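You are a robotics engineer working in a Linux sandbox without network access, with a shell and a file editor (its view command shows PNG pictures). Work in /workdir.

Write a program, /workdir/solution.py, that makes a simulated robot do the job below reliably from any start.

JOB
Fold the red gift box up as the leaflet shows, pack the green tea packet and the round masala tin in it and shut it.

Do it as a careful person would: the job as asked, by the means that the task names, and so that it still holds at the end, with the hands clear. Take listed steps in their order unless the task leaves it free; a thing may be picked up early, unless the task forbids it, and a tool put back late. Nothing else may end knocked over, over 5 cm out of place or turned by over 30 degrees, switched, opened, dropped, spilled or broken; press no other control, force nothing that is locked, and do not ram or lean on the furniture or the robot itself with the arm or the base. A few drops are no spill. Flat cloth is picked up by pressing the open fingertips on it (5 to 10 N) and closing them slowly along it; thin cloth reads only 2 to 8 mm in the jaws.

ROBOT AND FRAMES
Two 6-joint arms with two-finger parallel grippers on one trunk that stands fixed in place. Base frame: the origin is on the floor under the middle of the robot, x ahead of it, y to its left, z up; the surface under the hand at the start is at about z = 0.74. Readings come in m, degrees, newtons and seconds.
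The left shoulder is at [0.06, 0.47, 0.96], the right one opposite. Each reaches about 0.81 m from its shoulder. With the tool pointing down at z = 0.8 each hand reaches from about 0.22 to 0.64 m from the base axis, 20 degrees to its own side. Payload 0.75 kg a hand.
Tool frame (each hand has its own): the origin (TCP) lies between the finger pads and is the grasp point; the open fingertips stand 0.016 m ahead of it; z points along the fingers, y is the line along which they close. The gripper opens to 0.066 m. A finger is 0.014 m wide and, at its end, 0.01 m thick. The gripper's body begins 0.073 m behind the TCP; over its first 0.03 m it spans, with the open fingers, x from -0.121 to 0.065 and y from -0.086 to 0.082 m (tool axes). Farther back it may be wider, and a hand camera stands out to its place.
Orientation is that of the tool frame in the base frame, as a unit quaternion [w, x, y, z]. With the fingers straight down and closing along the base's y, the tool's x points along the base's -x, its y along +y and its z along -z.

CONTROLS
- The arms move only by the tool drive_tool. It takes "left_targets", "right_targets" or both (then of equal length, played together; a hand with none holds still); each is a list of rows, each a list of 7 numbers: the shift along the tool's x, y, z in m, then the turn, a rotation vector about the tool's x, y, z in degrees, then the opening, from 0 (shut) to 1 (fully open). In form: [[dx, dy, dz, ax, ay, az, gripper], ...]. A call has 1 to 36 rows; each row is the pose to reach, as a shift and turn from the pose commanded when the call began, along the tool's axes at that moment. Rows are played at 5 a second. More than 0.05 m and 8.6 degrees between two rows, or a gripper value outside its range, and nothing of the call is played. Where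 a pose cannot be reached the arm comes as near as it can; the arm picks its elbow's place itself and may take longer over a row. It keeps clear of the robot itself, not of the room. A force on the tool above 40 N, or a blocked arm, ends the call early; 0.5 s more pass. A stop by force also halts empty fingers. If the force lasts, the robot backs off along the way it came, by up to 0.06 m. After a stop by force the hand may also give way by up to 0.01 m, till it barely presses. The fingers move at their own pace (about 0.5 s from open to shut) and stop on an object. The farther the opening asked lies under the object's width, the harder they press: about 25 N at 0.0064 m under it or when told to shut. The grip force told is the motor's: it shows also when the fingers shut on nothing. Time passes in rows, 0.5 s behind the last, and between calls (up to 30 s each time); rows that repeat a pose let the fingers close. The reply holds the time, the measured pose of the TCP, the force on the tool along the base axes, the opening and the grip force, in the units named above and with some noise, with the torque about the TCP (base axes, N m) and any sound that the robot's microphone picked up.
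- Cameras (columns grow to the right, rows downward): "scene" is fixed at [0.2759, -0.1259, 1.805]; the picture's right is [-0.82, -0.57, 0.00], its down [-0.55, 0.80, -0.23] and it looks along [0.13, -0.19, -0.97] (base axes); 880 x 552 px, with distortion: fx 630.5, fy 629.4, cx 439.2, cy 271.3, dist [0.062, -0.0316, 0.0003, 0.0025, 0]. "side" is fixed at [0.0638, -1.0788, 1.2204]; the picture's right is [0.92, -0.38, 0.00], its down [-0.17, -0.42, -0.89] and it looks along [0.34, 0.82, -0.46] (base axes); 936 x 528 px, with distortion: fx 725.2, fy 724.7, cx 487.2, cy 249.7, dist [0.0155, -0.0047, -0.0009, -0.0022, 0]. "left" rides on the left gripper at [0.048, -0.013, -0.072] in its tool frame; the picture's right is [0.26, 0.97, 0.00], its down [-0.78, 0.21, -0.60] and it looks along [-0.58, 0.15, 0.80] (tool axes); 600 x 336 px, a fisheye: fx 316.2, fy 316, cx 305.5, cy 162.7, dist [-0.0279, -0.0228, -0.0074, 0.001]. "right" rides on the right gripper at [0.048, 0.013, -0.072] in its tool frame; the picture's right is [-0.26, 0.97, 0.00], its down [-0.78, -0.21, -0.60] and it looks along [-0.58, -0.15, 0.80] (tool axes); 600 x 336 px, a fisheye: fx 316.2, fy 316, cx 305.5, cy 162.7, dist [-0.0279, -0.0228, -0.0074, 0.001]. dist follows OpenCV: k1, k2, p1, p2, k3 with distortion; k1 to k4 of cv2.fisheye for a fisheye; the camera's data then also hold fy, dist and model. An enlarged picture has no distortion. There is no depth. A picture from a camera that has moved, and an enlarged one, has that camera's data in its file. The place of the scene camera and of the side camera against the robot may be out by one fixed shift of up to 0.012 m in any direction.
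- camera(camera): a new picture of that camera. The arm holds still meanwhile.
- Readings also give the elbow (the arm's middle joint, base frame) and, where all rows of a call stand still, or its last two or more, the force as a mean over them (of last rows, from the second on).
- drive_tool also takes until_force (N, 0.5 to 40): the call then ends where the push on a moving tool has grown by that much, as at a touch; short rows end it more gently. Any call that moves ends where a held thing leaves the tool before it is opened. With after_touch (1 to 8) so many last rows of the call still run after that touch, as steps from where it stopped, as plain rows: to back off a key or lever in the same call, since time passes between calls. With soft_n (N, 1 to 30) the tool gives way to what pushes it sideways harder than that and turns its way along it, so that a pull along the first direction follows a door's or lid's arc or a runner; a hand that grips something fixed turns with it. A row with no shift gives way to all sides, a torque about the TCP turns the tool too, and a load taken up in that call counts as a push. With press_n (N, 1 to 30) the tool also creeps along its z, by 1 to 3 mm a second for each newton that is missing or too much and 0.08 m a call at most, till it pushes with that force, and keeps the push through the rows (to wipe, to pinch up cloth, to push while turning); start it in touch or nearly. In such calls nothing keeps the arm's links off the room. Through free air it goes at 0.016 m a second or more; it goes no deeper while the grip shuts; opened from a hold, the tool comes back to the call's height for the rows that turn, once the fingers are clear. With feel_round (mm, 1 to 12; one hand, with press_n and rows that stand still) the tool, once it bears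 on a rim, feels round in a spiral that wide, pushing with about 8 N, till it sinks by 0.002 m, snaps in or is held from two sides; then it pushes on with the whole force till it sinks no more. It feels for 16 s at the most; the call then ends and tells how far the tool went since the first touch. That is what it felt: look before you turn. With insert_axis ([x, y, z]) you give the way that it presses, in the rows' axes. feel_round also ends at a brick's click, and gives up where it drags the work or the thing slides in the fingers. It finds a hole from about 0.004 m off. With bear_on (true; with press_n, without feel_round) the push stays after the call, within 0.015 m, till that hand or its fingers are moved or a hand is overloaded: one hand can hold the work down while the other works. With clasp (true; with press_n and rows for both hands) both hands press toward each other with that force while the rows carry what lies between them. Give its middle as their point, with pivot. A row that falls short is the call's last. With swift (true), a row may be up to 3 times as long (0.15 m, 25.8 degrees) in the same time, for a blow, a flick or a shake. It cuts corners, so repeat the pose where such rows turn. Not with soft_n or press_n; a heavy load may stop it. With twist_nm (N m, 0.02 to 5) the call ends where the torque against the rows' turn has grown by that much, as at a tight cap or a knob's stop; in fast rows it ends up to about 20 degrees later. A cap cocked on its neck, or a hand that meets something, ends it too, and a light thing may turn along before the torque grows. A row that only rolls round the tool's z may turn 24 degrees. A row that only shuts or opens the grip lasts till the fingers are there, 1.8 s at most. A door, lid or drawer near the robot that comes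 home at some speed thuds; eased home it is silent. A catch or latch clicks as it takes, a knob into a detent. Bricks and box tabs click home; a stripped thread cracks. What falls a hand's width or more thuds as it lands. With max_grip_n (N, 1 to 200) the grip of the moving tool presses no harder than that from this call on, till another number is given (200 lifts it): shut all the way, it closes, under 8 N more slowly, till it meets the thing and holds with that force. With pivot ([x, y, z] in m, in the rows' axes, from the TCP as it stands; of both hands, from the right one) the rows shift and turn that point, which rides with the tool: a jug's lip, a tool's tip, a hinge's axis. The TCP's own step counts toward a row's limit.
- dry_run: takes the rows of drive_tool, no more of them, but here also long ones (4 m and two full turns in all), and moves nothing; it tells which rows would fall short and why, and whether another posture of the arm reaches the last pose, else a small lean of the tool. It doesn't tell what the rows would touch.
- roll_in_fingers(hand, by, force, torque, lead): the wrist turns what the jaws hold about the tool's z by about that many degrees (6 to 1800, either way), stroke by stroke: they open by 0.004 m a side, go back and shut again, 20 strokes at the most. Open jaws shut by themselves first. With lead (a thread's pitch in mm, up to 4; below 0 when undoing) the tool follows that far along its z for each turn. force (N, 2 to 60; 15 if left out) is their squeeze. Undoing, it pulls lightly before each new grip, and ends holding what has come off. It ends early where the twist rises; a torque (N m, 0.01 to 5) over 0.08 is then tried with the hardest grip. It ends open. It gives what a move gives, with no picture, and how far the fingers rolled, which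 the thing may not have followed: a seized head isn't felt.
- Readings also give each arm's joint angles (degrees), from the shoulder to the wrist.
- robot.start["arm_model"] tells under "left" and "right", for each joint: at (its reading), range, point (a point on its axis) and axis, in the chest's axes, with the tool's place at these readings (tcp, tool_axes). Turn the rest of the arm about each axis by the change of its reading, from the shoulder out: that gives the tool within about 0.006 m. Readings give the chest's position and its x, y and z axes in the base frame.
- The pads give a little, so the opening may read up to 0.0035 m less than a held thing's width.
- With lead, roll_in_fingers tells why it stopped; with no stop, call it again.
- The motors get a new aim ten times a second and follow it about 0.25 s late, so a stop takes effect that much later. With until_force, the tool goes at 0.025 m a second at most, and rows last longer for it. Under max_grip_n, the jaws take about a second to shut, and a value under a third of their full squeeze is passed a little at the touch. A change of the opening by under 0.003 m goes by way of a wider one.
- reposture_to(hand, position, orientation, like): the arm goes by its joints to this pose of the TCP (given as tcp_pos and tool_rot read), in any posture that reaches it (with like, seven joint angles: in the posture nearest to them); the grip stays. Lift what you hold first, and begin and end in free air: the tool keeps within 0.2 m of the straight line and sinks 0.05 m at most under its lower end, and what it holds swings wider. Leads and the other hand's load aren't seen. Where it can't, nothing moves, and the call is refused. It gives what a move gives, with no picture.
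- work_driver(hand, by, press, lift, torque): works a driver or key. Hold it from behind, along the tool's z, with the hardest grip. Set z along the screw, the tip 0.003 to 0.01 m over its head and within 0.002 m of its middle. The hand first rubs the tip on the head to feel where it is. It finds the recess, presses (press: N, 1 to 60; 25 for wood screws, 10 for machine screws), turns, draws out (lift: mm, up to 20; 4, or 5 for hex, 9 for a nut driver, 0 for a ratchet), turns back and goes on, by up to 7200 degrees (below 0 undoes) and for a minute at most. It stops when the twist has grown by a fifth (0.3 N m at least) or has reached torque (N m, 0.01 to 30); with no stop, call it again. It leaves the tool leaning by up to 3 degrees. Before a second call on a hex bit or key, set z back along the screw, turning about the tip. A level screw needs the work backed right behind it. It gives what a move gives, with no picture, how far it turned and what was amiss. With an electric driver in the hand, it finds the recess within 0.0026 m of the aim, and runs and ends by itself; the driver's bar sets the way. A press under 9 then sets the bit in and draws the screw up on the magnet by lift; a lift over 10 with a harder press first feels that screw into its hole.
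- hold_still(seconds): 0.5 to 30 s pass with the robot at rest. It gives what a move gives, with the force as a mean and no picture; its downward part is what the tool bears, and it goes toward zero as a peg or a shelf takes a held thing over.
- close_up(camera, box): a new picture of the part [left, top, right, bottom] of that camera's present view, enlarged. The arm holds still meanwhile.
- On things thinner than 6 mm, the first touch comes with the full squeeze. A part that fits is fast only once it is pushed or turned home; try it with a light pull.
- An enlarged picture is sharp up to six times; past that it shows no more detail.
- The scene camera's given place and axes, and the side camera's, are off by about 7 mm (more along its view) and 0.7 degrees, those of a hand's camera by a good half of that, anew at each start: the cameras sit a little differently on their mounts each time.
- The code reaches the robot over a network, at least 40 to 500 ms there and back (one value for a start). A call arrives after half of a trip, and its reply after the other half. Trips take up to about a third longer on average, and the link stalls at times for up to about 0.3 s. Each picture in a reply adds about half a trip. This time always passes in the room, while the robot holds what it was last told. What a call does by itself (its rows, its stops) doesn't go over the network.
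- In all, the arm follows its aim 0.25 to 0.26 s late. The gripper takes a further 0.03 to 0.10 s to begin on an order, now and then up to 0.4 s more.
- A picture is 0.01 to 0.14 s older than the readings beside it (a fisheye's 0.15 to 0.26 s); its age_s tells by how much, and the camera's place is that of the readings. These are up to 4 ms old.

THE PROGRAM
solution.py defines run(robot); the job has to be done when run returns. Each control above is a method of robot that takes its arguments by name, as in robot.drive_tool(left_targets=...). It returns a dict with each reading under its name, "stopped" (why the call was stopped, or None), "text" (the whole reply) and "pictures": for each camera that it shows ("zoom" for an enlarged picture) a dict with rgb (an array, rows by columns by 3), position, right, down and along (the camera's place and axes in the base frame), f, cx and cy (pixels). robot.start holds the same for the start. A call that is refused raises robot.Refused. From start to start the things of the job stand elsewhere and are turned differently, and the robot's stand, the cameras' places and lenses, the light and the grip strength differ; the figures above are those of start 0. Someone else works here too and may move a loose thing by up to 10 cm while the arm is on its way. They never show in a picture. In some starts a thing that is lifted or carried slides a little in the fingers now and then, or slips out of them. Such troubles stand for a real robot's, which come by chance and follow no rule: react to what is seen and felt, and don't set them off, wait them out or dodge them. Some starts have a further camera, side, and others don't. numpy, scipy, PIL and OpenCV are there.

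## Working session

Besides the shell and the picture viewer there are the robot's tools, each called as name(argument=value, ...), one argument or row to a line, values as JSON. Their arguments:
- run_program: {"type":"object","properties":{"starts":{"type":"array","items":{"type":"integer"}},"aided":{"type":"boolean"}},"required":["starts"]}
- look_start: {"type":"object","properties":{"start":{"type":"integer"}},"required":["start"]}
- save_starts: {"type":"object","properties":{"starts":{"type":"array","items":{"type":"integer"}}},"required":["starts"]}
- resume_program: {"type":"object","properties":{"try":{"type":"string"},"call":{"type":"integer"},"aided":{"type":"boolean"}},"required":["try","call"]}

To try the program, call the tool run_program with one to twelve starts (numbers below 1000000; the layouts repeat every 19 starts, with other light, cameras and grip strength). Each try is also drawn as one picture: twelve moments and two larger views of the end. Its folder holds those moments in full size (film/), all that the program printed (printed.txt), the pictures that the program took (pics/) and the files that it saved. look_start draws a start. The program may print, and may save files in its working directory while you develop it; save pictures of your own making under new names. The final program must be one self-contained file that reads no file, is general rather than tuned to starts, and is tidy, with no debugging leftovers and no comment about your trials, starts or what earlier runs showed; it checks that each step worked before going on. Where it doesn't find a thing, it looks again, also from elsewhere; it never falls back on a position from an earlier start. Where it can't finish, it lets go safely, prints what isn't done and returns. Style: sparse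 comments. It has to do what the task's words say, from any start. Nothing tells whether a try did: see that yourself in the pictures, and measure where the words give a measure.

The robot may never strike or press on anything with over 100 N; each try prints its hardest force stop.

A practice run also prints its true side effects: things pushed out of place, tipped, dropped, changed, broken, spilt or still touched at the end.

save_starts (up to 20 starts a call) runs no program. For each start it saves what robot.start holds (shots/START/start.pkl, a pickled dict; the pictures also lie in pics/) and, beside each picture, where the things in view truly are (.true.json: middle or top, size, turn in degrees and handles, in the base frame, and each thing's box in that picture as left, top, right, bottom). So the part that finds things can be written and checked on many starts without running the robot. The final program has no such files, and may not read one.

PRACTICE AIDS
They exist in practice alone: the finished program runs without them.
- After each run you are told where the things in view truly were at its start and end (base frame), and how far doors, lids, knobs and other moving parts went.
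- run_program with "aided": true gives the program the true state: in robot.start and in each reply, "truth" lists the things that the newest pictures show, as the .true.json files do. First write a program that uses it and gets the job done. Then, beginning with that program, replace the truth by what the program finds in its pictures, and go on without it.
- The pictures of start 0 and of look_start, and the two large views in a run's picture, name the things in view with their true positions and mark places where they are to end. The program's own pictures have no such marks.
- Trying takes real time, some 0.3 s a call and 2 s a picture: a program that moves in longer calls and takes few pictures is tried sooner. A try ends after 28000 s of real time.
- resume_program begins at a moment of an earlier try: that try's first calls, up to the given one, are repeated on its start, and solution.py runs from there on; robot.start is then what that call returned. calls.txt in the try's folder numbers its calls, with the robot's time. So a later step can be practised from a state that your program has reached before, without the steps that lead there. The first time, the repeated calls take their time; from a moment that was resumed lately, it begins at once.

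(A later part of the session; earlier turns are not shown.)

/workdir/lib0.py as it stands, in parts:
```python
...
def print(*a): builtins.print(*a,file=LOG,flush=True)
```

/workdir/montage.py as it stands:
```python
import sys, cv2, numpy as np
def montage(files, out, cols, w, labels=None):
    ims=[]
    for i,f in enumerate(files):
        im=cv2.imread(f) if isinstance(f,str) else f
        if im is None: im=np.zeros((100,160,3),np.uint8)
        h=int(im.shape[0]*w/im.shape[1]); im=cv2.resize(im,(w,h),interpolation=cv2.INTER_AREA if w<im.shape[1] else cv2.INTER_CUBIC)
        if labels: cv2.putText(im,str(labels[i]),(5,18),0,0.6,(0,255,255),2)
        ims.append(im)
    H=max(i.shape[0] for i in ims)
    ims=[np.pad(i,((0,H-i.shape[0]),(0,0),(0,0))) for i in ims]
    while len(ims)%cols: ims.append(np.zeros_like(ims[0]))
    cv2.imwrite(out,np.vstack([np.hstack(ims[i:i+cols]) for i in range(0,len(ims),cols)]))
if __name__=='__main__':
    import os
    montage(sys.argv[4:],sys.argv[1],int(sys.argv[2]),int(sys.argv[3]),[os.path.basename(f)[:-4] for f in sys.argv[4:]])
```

View /workdir/runs/084_start20/film.png

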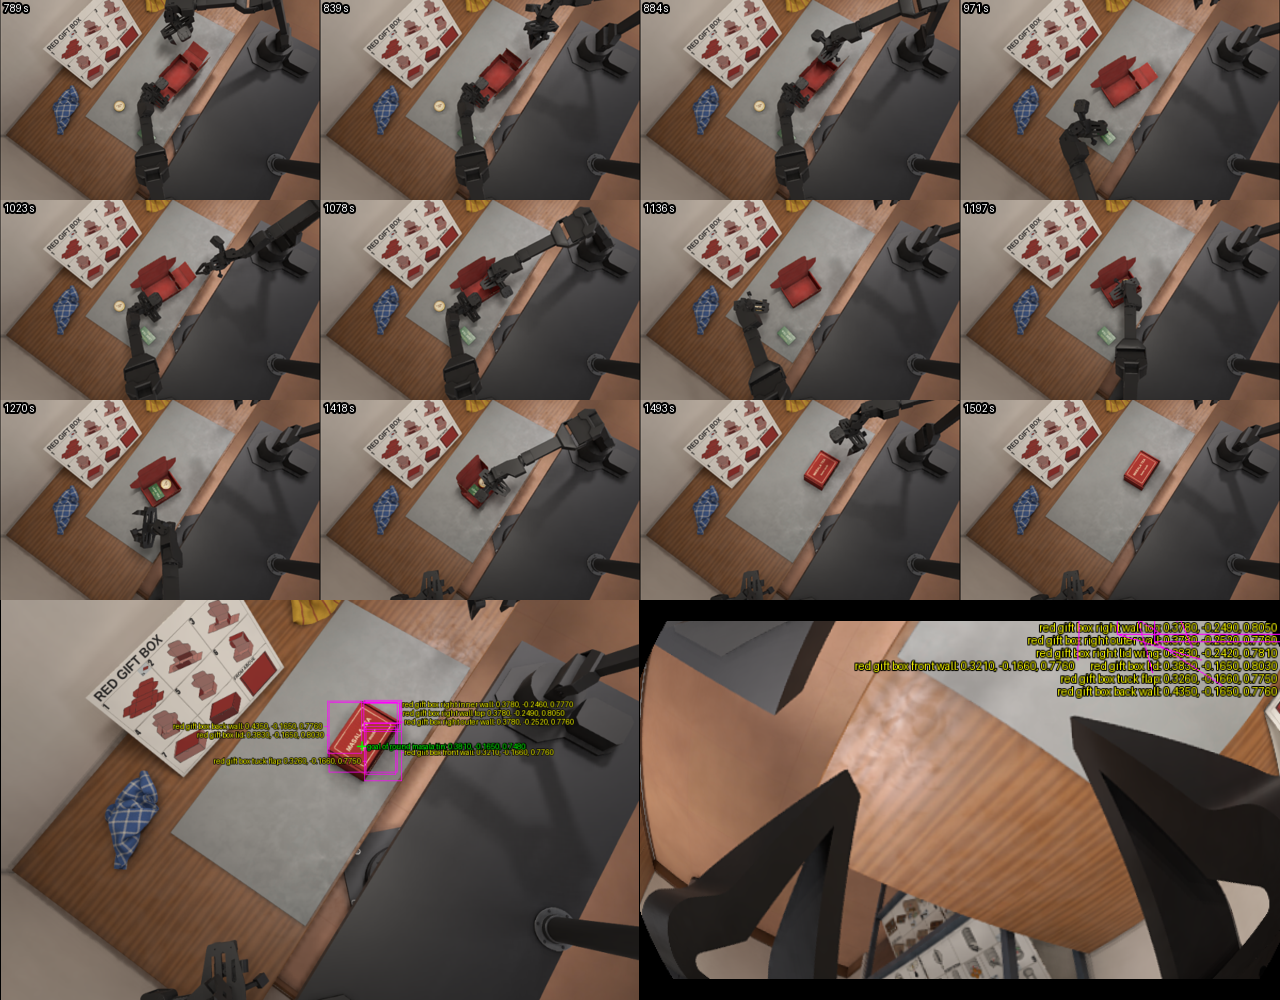

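```bash
cd /workdir; cp -r src src_bak_0055; cat src/c_vision.py; cat reg.py lk.py
```

```text
def balance(rgb):
    """The colour that grey things have in this camera."""
    rgb = cv2.GaussianBlur(rgb.astype(np.float32), (0, 0), 1).reshape(-1, 3) + 3
    neutral = (np.abs(np.log(rgb / rgb[:, 1:2])).max(1) < 0.25) & (rgb[:, 1] > np.percentile(rgb[:, 1], 55))
    return np.median(rgb[neutral], 0) if neutral.sum() > 500 else np.full(3, 160.0)


def given_pose(picture):
    return np.array(picture["position"], float), Rot.from_matrix(np.c_[picture["right"], picture["down"], picture["along"]]).as_matrix()


class View:
    """A picture, where it was taken from, and by how many mm and degrees that may be out."""

    def __init__(self, picture, eye, R, grey, slack):
        self.picture, self.eye, self.R, self.grey, self.slack = picture, eye, R, grey, slack
        self.rgb = (cv2.GaussianBlur(picture["rgb"].astype(np.float32), (0, 0), 0.7) + 3) / grey.astype(np.float32)
        r, g, b = np.moveaxis(self.rgb, 2, 0)
        red = (r > 1.55 * g) & (r * b > 1.45 * g * g) & (r > 0.24)
        clear = (r * b < 1.25 * g * g) & (g > 0.27)
        self.layers = np.dstack([r - g, red, clear]).astype(np.float32)
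        self.free = np.ones(r.shape, np.float32)

    def pixels(self, points):
        c = self.picture
        x, y, z = np.moveaxis((points - self.eye) @ self.R, -1, 0)
        d = c.get("dist")
        if c.get("model") == "fisheye":
            r = np.hypot(x, y) + 1e-12
            t = np.minimum(np.arctan2(r, z), 1.25)
            k = t * (1 + t ** 2 * (d[0] + t ** 2 * (d[1] + t ** 2 * (d[2] + t ** 2 * d[3])))) / r * np.where(t < 1.25, 1, 3)
            a, b = x * k, y * k
        else:
            a, b = x / np.maximum(z, 0.01), y / np.maximum(z, 0.01)
            if d is not None:
                r = np.minimum(a * a + b * b, 1.2)
                k = 1 + r * (d[0] + r * (d[1] + r * d[4]))
                a, b = a * k + 2 * d[2] * a * b + d[3] * (r + 2 * a * a), b * k + d[2] * (r + 2 * b * b) + 2 * d[3] * a * b
        return np.stack([c["cx"] + c["f"] * a, c["cy"] + c.get("fy", c["f"]) * b], -1).astype(np.float32)

    def sample(self, image, points):
        uv = self.pixels(points).reshape(-1, 2)
        rows = np.resize(uv, (len(uv) // 1000 + 1, 1000, 2))
        values = cv2.remap(image, rows, None, cv2.INTER_LINEAR).reshape(-1, *image.shape[2:])
        return values[:len(uv)].reshape(points.shape[:-1] + image.shape[2:])

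    def hide(self, points):
        cv2.fillConvexPoly(self.free, cv2.convexHull(np.round(self.pixels(points)).astype(np.int32)), 0)

    def done_hiding(self):
        self.layers[..., 1:] *= self.free[..., None]


def contour(angles, eye):
    """The edges that a camera at eye sees, in the box's frame: outlines, and edges in front of red."""
    placed = unfold(angles).values()
    R, t = np.array([p[0] for p in placed]), np.array([p[1] for p in placed])
    owner = EDGES[:, 4].astype(int)
    P = np.einsum("nij,nj->ni", R[owner], np.insert(EDGES[:, :2], 2, 1, 1)) + t[owner]
    out, normal = np.einsum("nij,nj->ni", R[owner][..., :2], EDGES[:, 2:4]), R[owner][..., 2]
    far = np.linalg.norm(P - eye, axis=1)
    ray = (P - eye) / far[:, None]
    across = np.cross(np.cross(normal, out), ray)
    sine = np.linalg.norm(across, axis=1) + 1e-9
    across /= sine[:, None]
    eyes = np.einsum("kji,kj->ki", R, eye - t)[:, None]

    def first_hit(points):
        d = (points - eye) @ R
        s = (1 - eyes[..., 2]) / np.where(d[..., 2] == 0, 1e-9, d[..., 2])
        u, v = (np.clip((eyes[..., i] + s * d[..., i] + mid) * 2 + 0.5, 0, top).astype(int) for i, mid, top in ((0, 215, 859), (1, 125, 819)))
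        s = np.where((LABELS[v, u] == np.arange(len(R))[:, None]) & (s > 0), s, np.inf)
        return s.min(0), s.argmin(0)

    hit = {s: np.isfinite(first_hit(P + s * across)[0]) for s in (-4, -1.2, 1.2, 4)}
    facing = (out * ray).sum(1) < 0
    own = np.sign((across * out).sum(1))
    side = (hit[-4] & ~hit[1.2] & ~hit[4]).astype(int) - (hit[4] & ~hit[-1.2] & ~hit[-4])
    half = np.abs((normal * across).sum(1))
    folded = LABELS[tuple((((EDGES[:, :2] + 0.9 * EDGES[:, 2:4] + (215, 125)) * 2 + 0.5).astype(int)).T[::-1])] >= 0
    cut = facing & ~folded
    depth, behind = first_hit(P + 2.5 * own[:, None] * across)
    shaded = ((depth - 1) * far > 6) & (np.abs((normal * R[behind][..., 2]).sum(1)) < 0.8)
    on_red = hit[-4] & hit[4] & ~folded & (cut & (half > 0.55) | shaded) & (P[:, 2] > 12)
    keep = ((side * own > 0) | (side != 0) & (half > 0.9) | on_red) & (first_hit(P)[0] > 1 - 4 / far) & (sine > 0.3)
    across = across * np.where(on_red, own, side)[:, None]
    P = P + across * np.where(cut, -half * ~on_red, half)[:, None]
    return P[keep], across[keep], on_red[keep], owner[keep], far[keep]


def responses(view, points, across, on_red, far, reach):
    """How much the picture looks like each edge at offsets across it; also the offsets in mm, and which edges are in sight."""
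    pixel = far / view.picture["f"]
    per_mm = 2 / np.median(pixel)
    pad, n = int(6 + 2.2 * per_mm), int(reach * per_mm) + 1
    offsets = pixel[:, None] * np.arange(-n - pad, n + pad + 1) / 2
    layers = view.sample(view.layers, points[:, None] + across[:, None] * offsets[..., None] / 1000)

    def at(layer, shift):
        return layers[:, pad + shift:pad + shift + 2 * n + 1, layer]

    step = (at(0, -2) - at(0, 2)) / (np.abs(at(0, -5)) + 0.08) * at(1, -5) * at(2, pad)
    w = int(3 + per_mm)
    low = np.minimum(at(0, -w), at(0, w))
    ridge = (low - at(0, 0)) / (np.abs(low) + 0.08) * at(1, -w) * at(1, w)
    shade = np.abs(at(0, -2) - at(0, 2)) / (np.maximum(at(0, -5), at(0, 5)).clip(0) + 0.08) * at(1, -5) * at(1, 5)
    sight = np.minimum((at(1, -pad) + at(2, -pad))[:, n], (at(1, pad) + at(2, pad))[:, n]) > 0.5
    return np.where(on_red[:, None], np.maximum(1.4 * ridge, 1.3 * shade), step), offsets[:, pad:-pad], sight


def between(name, low, high, step=3):
    return [{name: angle} for angle in np.arange(low, high + 0.1, step)]


class Fit:
    """The box's place and hinge angles as they fit some views. Each view gets a small shift and turn of its own."""

    def __init__(self, views, at, angles):
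        self.views, self.at, self.angles = views, np.array(at, float), dict(angles)
        self.drift = np.zeros((len(views), 6))

    def edges(self, k, angles=None, without=()):
        view, (origin, B) = self.views[k], place(self.at)
        origin, B = origin + B @ self.drift[k, :3] / 1000, B @ exp(np.radians(self.drift[k, 3:]))
        edges = contour(angles or self.angles, (view.eye - origin) @ B * 1000)
        keep = ~np.isin(edges[3], [i for i, name in enumerate(NAMES) if set(lineage(name)) & set(without)])
        P, across, on_red, owner, far = (e[keep] for e in edges)
        return P, across, owner, (origin + P @ B.T / 1000, across @ B.T, on_red, far)

    def score(self, angles=None, reach=1.5):
        """Per panel, how many of its edge points are found and how many are in sight."""
        found, seen = np.zeros((2, len(NAMES)))
        for k, view in enumerate(self.views):
            _, _, owner, edges = self.edges(k, angles)
            if len(owner):
                strength, offsets, sight = responses(view, *edges, reach)
                hit = (strength * np.exp(-0.25 * (offsets / reach) ** 2)).max(1) > 0.22
                found += np.bincount(owner, hit, len(NAMES))
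                seen += np.bincount(owner, hit | sight, len(NAMES))
        return found, seen

    def search(self, span, turn, step, without=()):
        """Tries places on a grid round the present one."""
        line = np.arange(-span, span + 0.1, step) / 1000
        shifts = np.stack(np.meshgrid(line, line, 0), -1).reshape(-1, 1, 3)
        start, best = self.at, -np.inf
        for yaw in np.arange(-turn, turn + 0.1, step / 2.5):
            self.at, total = start + (0, 0, yaw), -np.linalg.norm(shifts[:, 0], axis=1) * 20 - abs(yaw) * 0.02
            for k, view in enumerate(self.views):
                points, across, on_red, _ = self.edges(k, without=without)[3]
                points, gap = points[~on_red][::2] + shifts, across[~on_red][::2] * 0.0009 * step
                inner, outer = view.sample(view.layers, points - gap), view.sample(view.layers, points + gap + gap * 1.5 / step)
                total += (inner[..., 1] * outer[..., 2] - 0.5 * inner[..., 2] - 0.5 * outer[..., 1]).sum(1)
            if total.max() > best:
                best, found = total.max(), self.at + shifts[total.argmax(), 0]
        self.at = found

    def holds(self, least=60):
        found, seen = (count.sum() for count in self.score())
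        return found >= max(least, 0.55 * seen)

    def choose(self, options):
        """Takes the best of several sets of angles."""
        def merit(option):
            found, seen = self.score({**self.angles, **option}, 2.5)
            return 1.6 * found.sum() - 0.6 * seen.sum() - 0.04 * sum(abs(a - self.angles.get(name, 0)) for name, a in option.items())

        self.angles.update(max(options, key=merit))

    def track(self, unsure, span):
        """Finds the place by the panels whose angles are known, then the other angles among their options."""
        names = {name for options in unsure for name in options[0]}
        self.search(span, span / 2.5, span / 10 + 3, names)
        self.search(span / 10 + 2, span / 25 + 1.5, 3, names)
        self.refine({name: 2 for name in self.angles if name not in names}, without=names)
        for options in sorted(unsure, key=lambda options: len(lineage(next(iter(options[0]))))):
            self.choose(options)
        self.refine({name: 5 if name in names else 2 for name in self.angles})
        self.review()

    def review(self):
        """Tries other angles for each panel whose edges are not where they should be."""
        found, seen = self.score()
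        for k, name in list(enumerate(NAMES))[1:]:
            if seen[k] > 5 and found[k] < 0.45 * seen[k] and name[0] != "rim":
                kept, angle = dict(self.angles), self.angles.get(name, 0)
                self.choose(between(name, max(angle - 72, -20), min(angle + 72, 130), 4))
                after = self.score(reach=2.5)
                if abs(self.angles[name] - angle) > 7 and after[0][k] > max(found[k] + 6, 0.6 * after[1][k]):
                    self.refine({name: 5})
                    found, seen = self.score()
                else:
                    self.angles = kept

    def refine(self, loose, reaches=(7, 5, 3.5, 2.5, 2), without=(), slack=20):
        """Moves the model onto the nearest edges. loose tells by how many degrees each hinge may be out."""
        hinges, n = list(loose), 3 + len(loose)
        spread = np.r_[[slack, slack, slack / 2], list(loose.values()), np.concatenate([np.repeat(v.slack, 3) for v in self.views])]
        moved = np.r_[np.zeros(n), self.drift.ravel()]
        for reach in reaches:
            J, error, weight = [np.zeros((0, len(spread)))], [[]], [[]]
            placed = unfold(self.angles)
            for k, view in enumerate(self.views):
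                P, across, owner, edges = self.edges(k, without=without)
                if not len(P):
                    continue
                strength, offsets, _ = responses(view, *edges, reach)
                best = (strength * np.exp(-0.5 * (offsets / reach) ** 2))[:, 1:-1].argmax(1) + 1
                a, b, c = (strength[np.arange(len(P)), best + i] for i in (-1, 0, 1))
                pixel = 2 * (offsets[:, 1] - offsets[:, 0])
                error.append(offsets[np.arange(len(P)), best] + np.clip((c - a) / np.maximum(4 * b - 2 * a - 2 * c, 1e-3), -1, 1) * pixel / 2)
                weight.append((b > 0.22) / (0.8 + pixel ** 2 + 0.15 * reach ** 2))
                rows, moment = np.zeros((len(P), len(spread))), np.radians(np.cross(P, across))
                rows[:, :3] = np.c_[across[:, :2], moment[:, 2]]
                rows[:, n + 6 * k:n + 6 * k + 6] = np.c_[across, moment]
                for j, name in enumerate(hinges):
                    (R, t), (_, at, out, _) = placed[name], PANELS[name]
                    rides = np.array([name in lineage(other) for other in NAMES])[owner]
                    rows[:, 3 + j] = rides * np.radians(np.cross(P - R @ V(*at, 1) - t, across) @ R @ np.cross(V(*out, 0), Z))
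                J.append(rows)
            J, error, weight = np.vstack(J), np.concatenate(error), np.concatenate(weight)
            d = np.zeros(len(spread))
            for width in np.linspace(reach, max(reach / 4, 0.7), 7):
                w = weight / (1 + ((error - J @ d) / width) ** 2) ** 2
                self.doubt = np.linalg.inv(J.T @ (J * w[:, None]) + np.diag(spread ** -2.0))
                d = self.doubt @ (J.T @ (w * error) - moved / spread ** 2)
            moved += d
            self.at = self.at + np.r_[(place(self.at)[1] @ V(*d[:2], 0))[:2] / 1000, d[2]]
            self.angles.update({name: self.angles.get(name, 0) + d[3 + j] for j, name in enumerate(hinges)})
            self.drift = moved[n:].reshape(-1, 6).copy()


def top_view(view, image, low, high, z, step):
    x, y = np.meshgrid(np.arange(low[0], high[0], step), np.arange(low[1], high[1], step))
    points = np.dstack([x, y, np.full(x.shape, z)])
    return view.sample(image, points), points


def red_middle(view):
    """The middle of the largest red patch on the table."""
    red, points = top_view(view, view.layers[..., 1].copy(), (0, -0.9), (0.9, 0.9), BOARD_Z, 0.004)
    count, labels, stats, _ = cv2.connectedComponentsWithStats(cv2.morphologyEx((red > 0.5).astype(np.uint8), cv2.MORPH_CLOSE, np.ones((3, 3))))
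    if count < 2:
        raise Trouble("no red card is in sight")
    return points[labels == 1 + stats[1:, cv2.CC_STAT_AREA].argmax()].mean(0)


def find_board(view, near):
    """The work board's middle and yaw; its y points away from the robot."""
    r, g, b = np.moveaxis(view.rgb, 2, 0)
    wood = (r > 1.25 * b) & (r > 1.15 * g) & (view.layers[..., 1] < 0.5)
    grey = (r < 1.2 * b) & (b < 1.25 * r) & (g > 0.3)
    kinds = np.dstack([wood, grey | (view.layers[..., 1] > 0.5)]).astype(np.float32) * view.free[..., None]
    rim = rim_points(both_halves([(420, -210), (420, 210)]), 30)
    best = V(*near[:2], -90)
    for span, turn, step in ((240, 90, 24), (30, 6, 8), (9, 1.5, 3)):
        line = np.arange(-span, span + 1, step) / 1000
        grid = best + np.stack(np.meshgrid(line, line, np.arange(-turn, turn, step / 6)), -1).reshape(-1, 3)
        inner, outer = (view.sample(kinds, to_world(grid, np.insert(rim[:, :2] + s * (2 + 0.7 * step) * rim[:, 2:], 2, 0, 1))) for s in (-1, 1))
        best = grid[(inner[..., 1] * outer[..., 0] - inner[..., 0]).sum(1).argmax()]
    return best if place(best)[1][:2, 1] @ best[:2] > 0 else best + (0, 0, 180)


def find_thing(view, name, near, span, height=0):
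    """Where the tin or the packet is within span mm of near, and how well it shows (0 to 1)."""
    r, g, b = np.moveaxis(np.log(view.rgb), 2, 0)
    if name == TEA:
        colour = np.clip((np.minimum(g - r, g - b + 0.03) - 0.02) / 0.07, 0, 1)
    else:
        colour = np.clip((g - b - 0.1) / 0.2, 0, 1) * np.clip((0.9 * (g - b) - (r - g) + 0.08) / 0.12, 0, 1) * (r > g - 0.12)
    colour = (colour * (g > -2.2) * view.free).astype(np.float32)
    outline, best, turn = np.array(THINGS[name], float), V(*near[:2], 0), 90
    for step in (6, 2, 0.7):
        line = np.arange(-span, span + 0.1, step) / 1000
        shifts = np.stack(np.meshgrid(line, line, 0), -1).reshape(-1, 1, 3)
        start, top = best, -np.inf
        layers = np.dstack([cv2.dilate(colour, None, iterations=int(step > 5 and name == TIN)), colour, g])
        for yaw in np.arange(-turn, turn + 0.1, 1.5 * step) if name == TEA else [0]:
            at = start + (0, 0, yaw)
            eye = to_local(at, view.eye)[0]
            foot = eye[:2] + (outline - eye[:2]) * (1 - 17 / (eye[2] - height))
            rim = rim_points(cv2.convexHull(np.vstack([outline, foot]).astype(np.float32))[:, 0], 7)

            def ring(gap):
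                return view.sample(layers, to_world(at, np.insert(rim[:, :2] + gap * rim[:, 2:], 2, height + 17, 1)) + shifts)

            inner, outer = ring(-1.2 - step / 3), ring(1.5 + step / 2)
            score = (inner[..., 0] - outer[..., 1]).mean(1)
            if name == TIN:
                lighter = np.median(ring(-12)[..., 2], 1) - np.median(ring(9)[..., 2], 1)
                score = np.maximum(score, 0) * np.clip(0.4 + 3 * lighter, 0, 1)
            if score.max() > top:
                top, best = score.max(), at + shifts[score.argmax(), 0]
        span, turn = 1.5 * step, 1.5 * step
    return best, top
from lk import *
from multiprocessing import Pool
def one(f):
    run,n=f.split('/')[-2],int(f[-8:-4]); L=get(run,n)
    if L['true'] is None or len(L['v'])<2 or distance(L['at'],L['true'])>35 or not any(abs(a)>5 for a in L['tangles'].values()): return
    if L['mode']!='look' and '-g' not in sys.argv: return
    fit=track(L); t=L['true']; e=np.r_[to_local(t,place(fit.at)[0])[0,:2],turn_between(t[2],fit.at[2])]
    A,T=dict(fit.angles),dict(L['tangles'])
    for D in (A,T):
        for s in (1,-1): D['inner',s]=D.get(('inner',s),0)+D.pop(('rim',s),0)
    bad={k:A.get(k,0)-a for k,a in T.items() if abs(A.get(k,0)-a)>4}
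    f,c=(int(x.sum()) for x in fit.score())
    return '%s %d %d/%d e %s %s'%(run,n,f,c,e.round(1),show(bad)),sum(min(abs(x),20) for x in bad.values()),f/c
if __name__=='__main__':
    fs=sorted(f for a in sys.argv[1:] if a[0]!='-' for f in glob.glob('/workdir/runs/%s/look*.pkl'%a))
    R=[r for r in Pool(2).map(one,fs) if r]
    for r in R:
        if r[1] or r[2]<.62: print(r[0])
    print(len(R),'bad',sum(r[1] for r in R),'ratio',np.mean([r[2] for r in R]))
from loc import *
def short(n): return n[0] if isinstance(n,str) else ''.join(w[0] for w in n[0].split())+'+-'[n[1]<0]
def unpack(d):
    pic=dict(d['pic']); pic['rgb']=cv2.imdecode(pic['rgb'],1)
    v=View(pic,d['eye'],d['R'],d['grey'],d['slack']); v.free=cv2.imdecode(d['free'],0).astype(np.float32); v.done_hiding(); return v
def get(run,n):
    L=pickle.load(open('/workdir/runs/%s/look%04d.pkl'%(run,n),'rb')); L['v']=[unpack(d) for d in L['views']]; return L
def track(L):
    fit=Fit(L['v'],L['at'],L['angles'])
    if L['mode']=='glance': fit.refine({name:1.5 for name in L['angles']},(10,7,5,3.5,2.5,2),slack=3)
    else:
        lid=L['angles'].get('lid',0); fit.track(L['unsure']+[between('lid',lid-10,lid+10,2)]*bool(L['angles'].get('back',0)>20),35)
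    return fit
def show(A): return ' '.join('%s%.0f'%(short(k),a) for k,a in A.items() if abs(a)>1.5)
if __name__=='__main__':
    ims=[]
    for n in map(int,sys.argv[2:]):
        L=get(sys.argv[1],n); fit=track(L); print(n,'est',show(fit.angles),'\n   true',show(L['tangles']),[int(c.sum()) for c in fit.score()])
        ims+=[draw(fit,k,1.5) for k in range(len(fit.views))]
    tile(ims,2,800)
```

```bash
cd /workdir; sed -n 1,118p src/b_shapes.py; cat src/f_eyes.py | sed -n 1,50p
```

```text
def V(*values):
    return np.array(values, float)


def sind(degrees):
    return np.sin(np.radians(degrees))


def cosd(degrees):
    return np.cos(np.radians(degrees))


def aimed(z, x):
    z = unit(z)
    return frame(z, np.cross(z, x))


def both_halves(half):
    return half + [(-x, y) for x, y in reversed(half) if x]


def blank():
    """Panels of the blank in mm, x to the right and y toward the lid: parent, a point of the crease, way out, outline."""
    ear = [(83.3, 58), (132, 58), (135.2, 62), (135.2, 96), (111, 110.5), (83.3, 112)]
    wing = [(77.7, 116), (86, 117), (95, 121.5), (102, 127), (116.7, 143.5), (127.5, 162), (127.5, 200.5), (77.7, 219.5)]
    panels = {
        "base": (None, (0, 0), (0, 0), both_halves([(86, -56), (86, 56)])),
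        "front": ("base", (0, -56), (0, -1), both_halves([(0, -103.5), (5, -105), (8.7, -108.5), (10, -113.5), (83.3, -113.5), (83.3, -56)])),
        "back": ("base", (0, 56), (0, 1), both_halves([(83.3, 56), (83.3, 114)])),
        "lid": ("back", (0, 114), (0, 1), both_halves([(77.7, 114), (77.7, 223)])),
        "tuck": ("lid", (0, 223), (0, 1), both_halves([(73.5, 223), (73.5, 255), (72, 263), (67.5, 270), (60, 274.3), (52, 275.5)])),
    }
    for s in (1, -1):
        for name, parent, at, outline in (
            ("front ear", "front", 83.3, [(x, -y) for x, y in ear]),
            ("back ear", "back", 83.3, ear),
            ("wing", "lid", 77.7, wing),
            ("outer", "base", 86, [(86, -56), (143.9, -56), (143.9, 56), (86, 56)]),
            ("rim", ("outer", s), 143.9, [(143.9, -53.5), (148.7, -53.5), (148.7, 53.5), (143.9, 53.5)]),
            ("inner", ("rim", s), 148.7, [(148.7, -53.3), (205.3, -50.5), (205.3, 50.5), (148.7, 53.3)]),
        ):
            panels[name, s] = (parent, (s * at, 0), (s, 0), [(s * x, y) for x, y in outline])
    return panels


PANELS = blank()


def unfold(angles):
    """For each panel the turn and shift that take it from the flat blank to its place."""
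    placed = {}
    for name, (parent, at, out, _) in PANELS.items():
        R, t = placed.get(parent, (np.eye(3), np.zeros(3)))
        S = rot(np.cross(V(*out, 0), Z), angles[name]) if angles.get(name) else np.eye(3)
        placed[name] = R @ S, t + R @ (V(*at, 1) - S @ V(*at, 1))
    return placed


def lineage(name):
    return [name] + lineage(PANELS[name][0]) if name else []


def rim_points(outline, gap):
    """Points along an outline, each with its outward normal."""
    outline = np.array(outline, float)
    sense, rows = np.sign(cv2.contourArea(outline.astype(np.float32), True)), []
    for a, b in zip(outline, np.roll(outline, -1, 0)):
        n = round(np.linalg.norm(b - a) / gap)
        rows += [(*(a + (b - a) * (k + 0.5) / n), *(sense * unit([b[1] - a[1], a[0] - b[0]]))) for k in range(n)]
    return np.array(rows)


def strew(outline, gap):
    outline = np.array(outline, np.float32)
    low, high = outline.min(0), outline.max(0)
    grid = [(x, y) for x in np.arange(low[0], high[0], gap) for y in np.arange(low[1], high[1], gap)]
    inside = [g for g in grid if cv2.pointPolygonTest(outline, g, True) > gap / 2]
    return np.insert(np.array([*outline, *rim_points(outline, gap)[:, :2], *inside]), 2, 1, 1)


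def label_map():
    labels = np.full((820, 860), -1, np.int16)
    for k, panel in enumerate(PANELS.values()):
        cv2.fillPoly(labels, [np.round((np.array(panel[3]) + (215, 125)) * 2).astype(np.int32)], k)
    return labels


NAMES = list(PANELS)
DOTS = [strew(panel[3], 22) for panel in PANELS.values()]
EDGES = np.vstack([np.insert(rim_points(panel[3], 5), 4, k, 1) for k, panel in enumerate(PANELS.values())])
LABELS = label_map()
THINGS = {"round masala tin": [(28 * cosd(a), 28 * sind(a)) for a in range(0, 360, 15)],
          "green tea packet": both_halves([(42.5, -26), (42.5, 26)])}
TIN, TEA = THINGS


def dots(angles):
    return np.vstack([points @ R.T + t for points, (R, t) in zip(DOTS, unfold(angles).values())])


def place(at):
    """Origin and turn for any number of (x, y, yaw) on the board."""
    at = np.asarray(at, float)
    return np.insert(at[..., :2], 2, BOARD_Z, -1), about(2, np.radians(at[..., 2]))


def to_world(at, mm):
    origin, B = place(at)
    return origin[..., None, :] + np.atleast_2d(mm) @ np.swapaxes(B, -1, -2) / 1000


def to_local(at, points):
    origin, B = place(at)
    return (points - origin[..., None, :]) @ B * 1000




class Eyes:
    """The cameras, with their places and the arms' joint offsets learned from views of the flat blank."""

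    def __init__(self, robot, body):
        self.robot, self.body, self.scene = robot, body, robot.start["pictures"]["scene"]
        self.grey = {name: balance(picture["rgb"]) for name, picture in robot.start["pictures"].items()}
        self.fix = {name: np.zeros(6) for name in (*HANDS, "scene")}
        self.mount, self.sightings, self.places = {}, [], []
        for hand in HANDS:
            (p, R), (eye, C) = body.arm[hand].told, given_pose(robot.start["pictures"][hand])
            self.mount[hand] = (eye - p) @ R, R.T @ C

    def pose(self, camera, q=None, picture=None):
        fix = self.fix[camera]
        if camera == "scene":
            eye, C = given_pose(picture or self.scene)
            return eye + fix[:3], exp(fix[3:]) @ C
        arm, (eye, C) = self.body.arm[camera], self.mount[camera]
        p, R = arm.fk((arm.q if q is None else q) + arm.offset)
        return p + R @ (eye + fix[:3]), R @ exp(fix[3:]) @ C

    def view(self, camera, picture=None, things=()):
        """A view in which the arms and the things, given as sets of points, are left out."""
        picture = picture or self.robot.camera(camera=camera)["pictures"][camera]
        view = View(picture, *self.pose(camera, picture=picture), self.grey[camera], (1.5, 0.2) if camera == "scene" else (0.7, 0.25))
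        parts = list(things)
        for hand, arm in self.body.arm.items():
            p, R, joints, _ = arm.links(arm.q + arm.offset)
            if hand != camera:
                parts += list(p + corners(gripper(arm.width * 1000)).reshape(-1, 8, 3) @ R.T / 1000)
            if camera == "scene":
                ball = 0.035 * np.r_[np.eye(3), -np.eye(3)]
                parts += [np.r_[a + ball, b + ball] for a, b in (joints[1:3], joints[[2, 4]])]
        for part in parts:
            if ((part - view.eye) @ view.R[:, 2]).min() > 0.02:
                view.hide(part)
        view.done_hiding()
        return view

    def zoom(self, points, things=()):
        """The scene camera's view, enlarged to these points."""
        whole = View({**self.scene, "rgb": self.scene["rgb"][:4, :4]}, *self.pose("scene"), self.grey["scene"], None)
        uv, size = whole.pixels(points), V(*self.scene["rgb"].shape[1::-1])
        half = size * np.clip(((np.ptp(uv, axis=0) + 50) / size).max(), 0.2, 1) / 2
        middle = np.clip((uv.min(0) + uv.max(0)) / 2, half, size - half)
        box = [int(v) for v in (*(middle - half), *(middle + half))]
        return self.view("scene", self.robot.close_up(camera="scene", box=box)["pictures"]["zoom"], things)
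```

```bash
cd /workdir; export OMP_NUM_THREADS=1; cat loc.py; python3 lk.py 084_start20 500 724; cp v/m.png v/m1.png; python3 lk.py 082_start20 335; cp v/m.png v/m2.png;  python3 lk.py 083_start20 488; cp v/m.png v/m3.png; python3 montage.py v/mm.png 1 1500 v/m1.png v/m2.png v/m3.png
```

```text
import pickle,sys,json,glob,time
for _f in sorted(glob.glob('/workdir/src/[a-y]_*.py')): exec(open(_f).read())
np.set_printoptions(precision=3,suppress=True,linewidth=200)
def note(*a): pass
def load(n): return pickle.load(open(f'/workdir/shots/{n}/start.pkl','rb'))
def truth(n):
    T={}
    for f in glob.glob(f'/workdir/shots/{n}/pics/*.true.json'):
        j=json.load(open(f))
        for t in (j if isinstance(j,list) else j.get('things',j)): T[t['name']]=t
    return T
def tat(t): return V(*t['centre'][:2],t['yaw'])
def draw(fit,k,scale=1):
    v=fit.views[k]; im=cv2.resize(v.picture['rgb'][...,::-1],None,fx=scale,fy=scale); _,_,_,e=fit.edges(k)
    if not len(e[0]): return im
    st,off,sight=responses(v,*e,1.5); hit=(st*np.exp(-.25*(off/1.5)**2)).max(1)>.22
    for q,h,s,d in zip(v.pixels(e[0]),hit,sight,e[2]):
        if abs(q).max()<2000: cv2.circle(im,tuple(((q+.5)*scale).astype(int)),2,((255,255,0) if d else (0,255,0)) if h else (255,0,0) if s else (0,160,255),-1)
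    return im
def tile(ims,cols,w,f='v/m.png'):
    ims=[cv2.resize(i,(w,int(w*.62)),interpolation=cv2.INTER_AREA) for i in ims]; ims+=[ims[0]*0]*(-len(ims)%cols)
    cv2.imwrite('/workdir/'+f,np.vstack([np.hstack(ims[i:i+cols]) for i in range(0,len(ims),cols)]))
500 est fe+90 f84 be+83 b84 r+2 i+21 r-30 i--2 o-90 be-90 fe-90 
   true f85 b84 fe+88 be+84 i+22 fe-89 be-89 o-90 r-87 i-92 [563, 620]
724 est fe+93 f90 be+91 b85 l-2 r+91 i+91 o+90 r-87 i-92 o-87 be-86 fe-89 w-37 
   true f90 b85 fe+90 be+90 o+90 r+90 i+90 fe-90 be-90 w-94 o-90 r-87 i-92 [475, 540]
335 est f77 be+82 b80 i+20 
   true f85 b80 fe+88 be+83 i+21 [452, 480]
488 est fe+90 f85 be+83 b86 l-4 r+2 i+21 r-43 i-66 o-78 be-90 fe-90 
   true f85 b84 fe+88 be+84 i+22 fe-88 be-82 o-50 r-44 i-58 [266, 417]
```

View /workdir/v/m1.png

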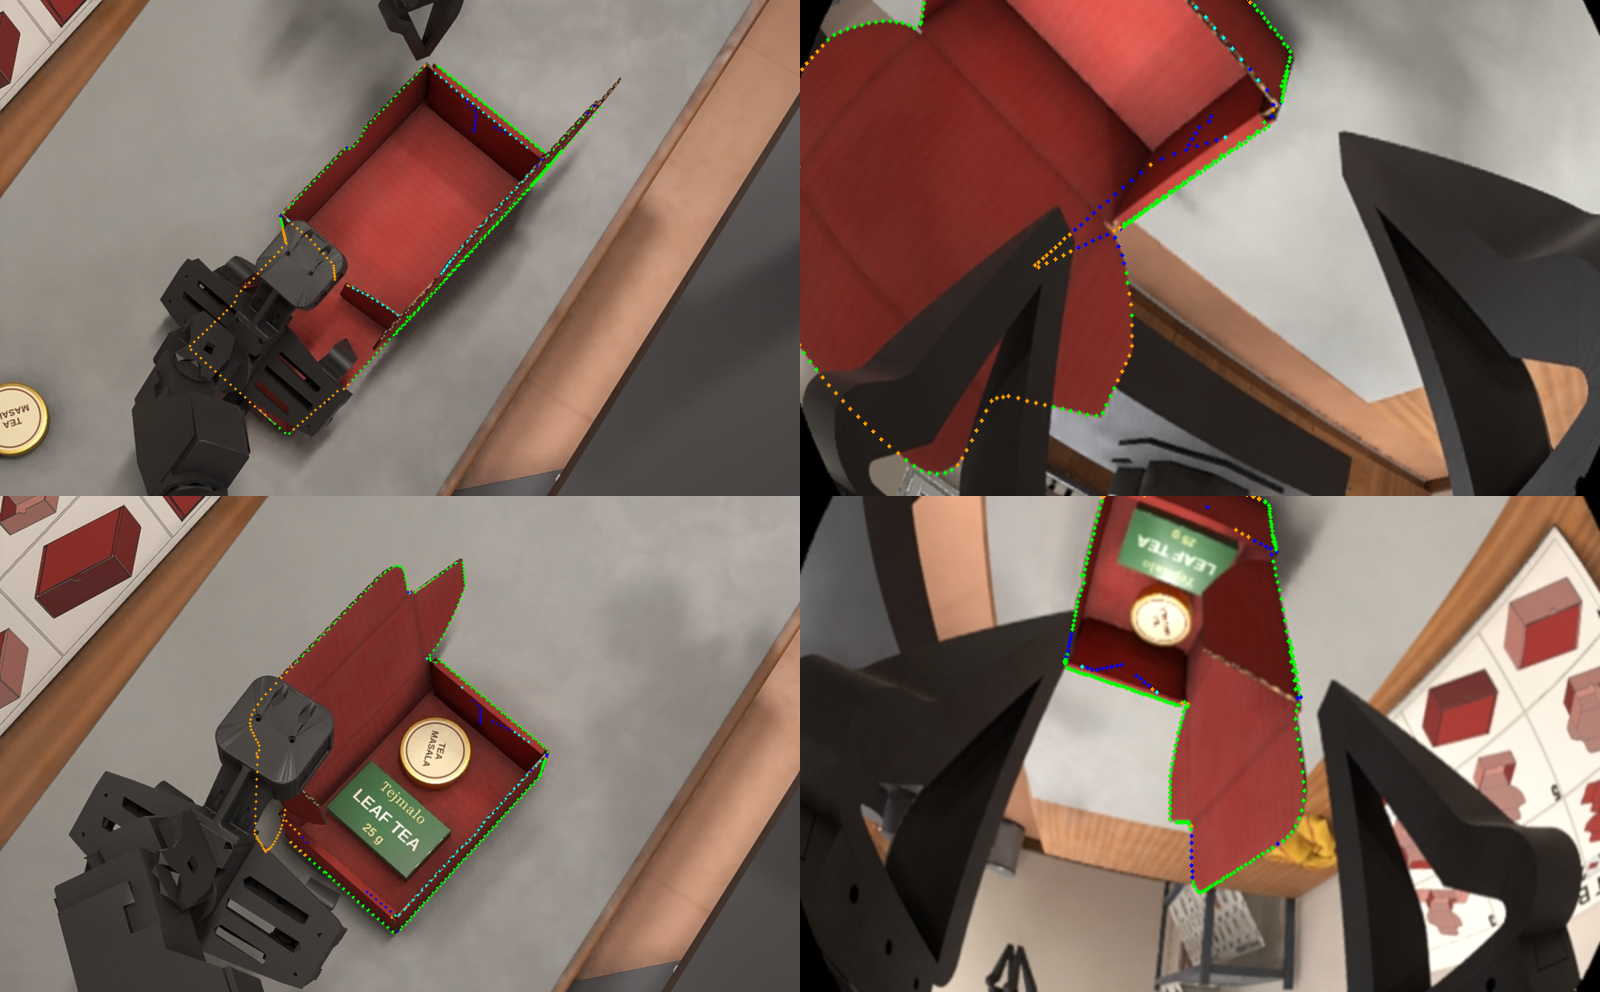

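```bash
cd /workdir; python3 montage.py v/mm.png 1 1400 v/m2.png v/m3.png; python3 -c "
from PIL import Image; print(Image.open('v/mm.png').size)"; cat montage.py
```

```text
(1400, 868)
import sys, cv2, numpy as np
def montage(files, out, cols, w, labels=None):
    ims=[]
    for i,f in enumerate(files):
        im=cv2.imread(f) if isinstance(f,str) else f
        if im is None: im=np.zeros((100,160,3),np.uint8)
        h=int(im.shape[0]*w/im.shape[1]); im=cv2.resize(im,(w,h),interpolation=cv2.INTER_AREA if w<im.shape[1] else cv2.INTER_CUBIC)
        if labels: cv2.putText(im,str(labels[i]),(5,18),0,0.6,(0,255,255),2)
        ims.append(im)
    H=max(i.shape[0] for i in ims)
    ims=[np.pad(i,((0,H-i.shape[0]),(0,0),(0,0))) for i in ims]
    while len(ims)%cols: ims.append(np.zeros_like(ims[0]))
    cv2.imwrite(out,np.vstack([np.hstack(ims[i:i+cols]) for i in range(0,len(ims),cols)]))
if __name__=='__main__':
    import os
    montage(sys.argv[4:],sys.argv[1],int(sys.argv[2]),int(sys.argv[3]),[os.path.basename(f)[:-4] for f in sys.argv[4:]])
```

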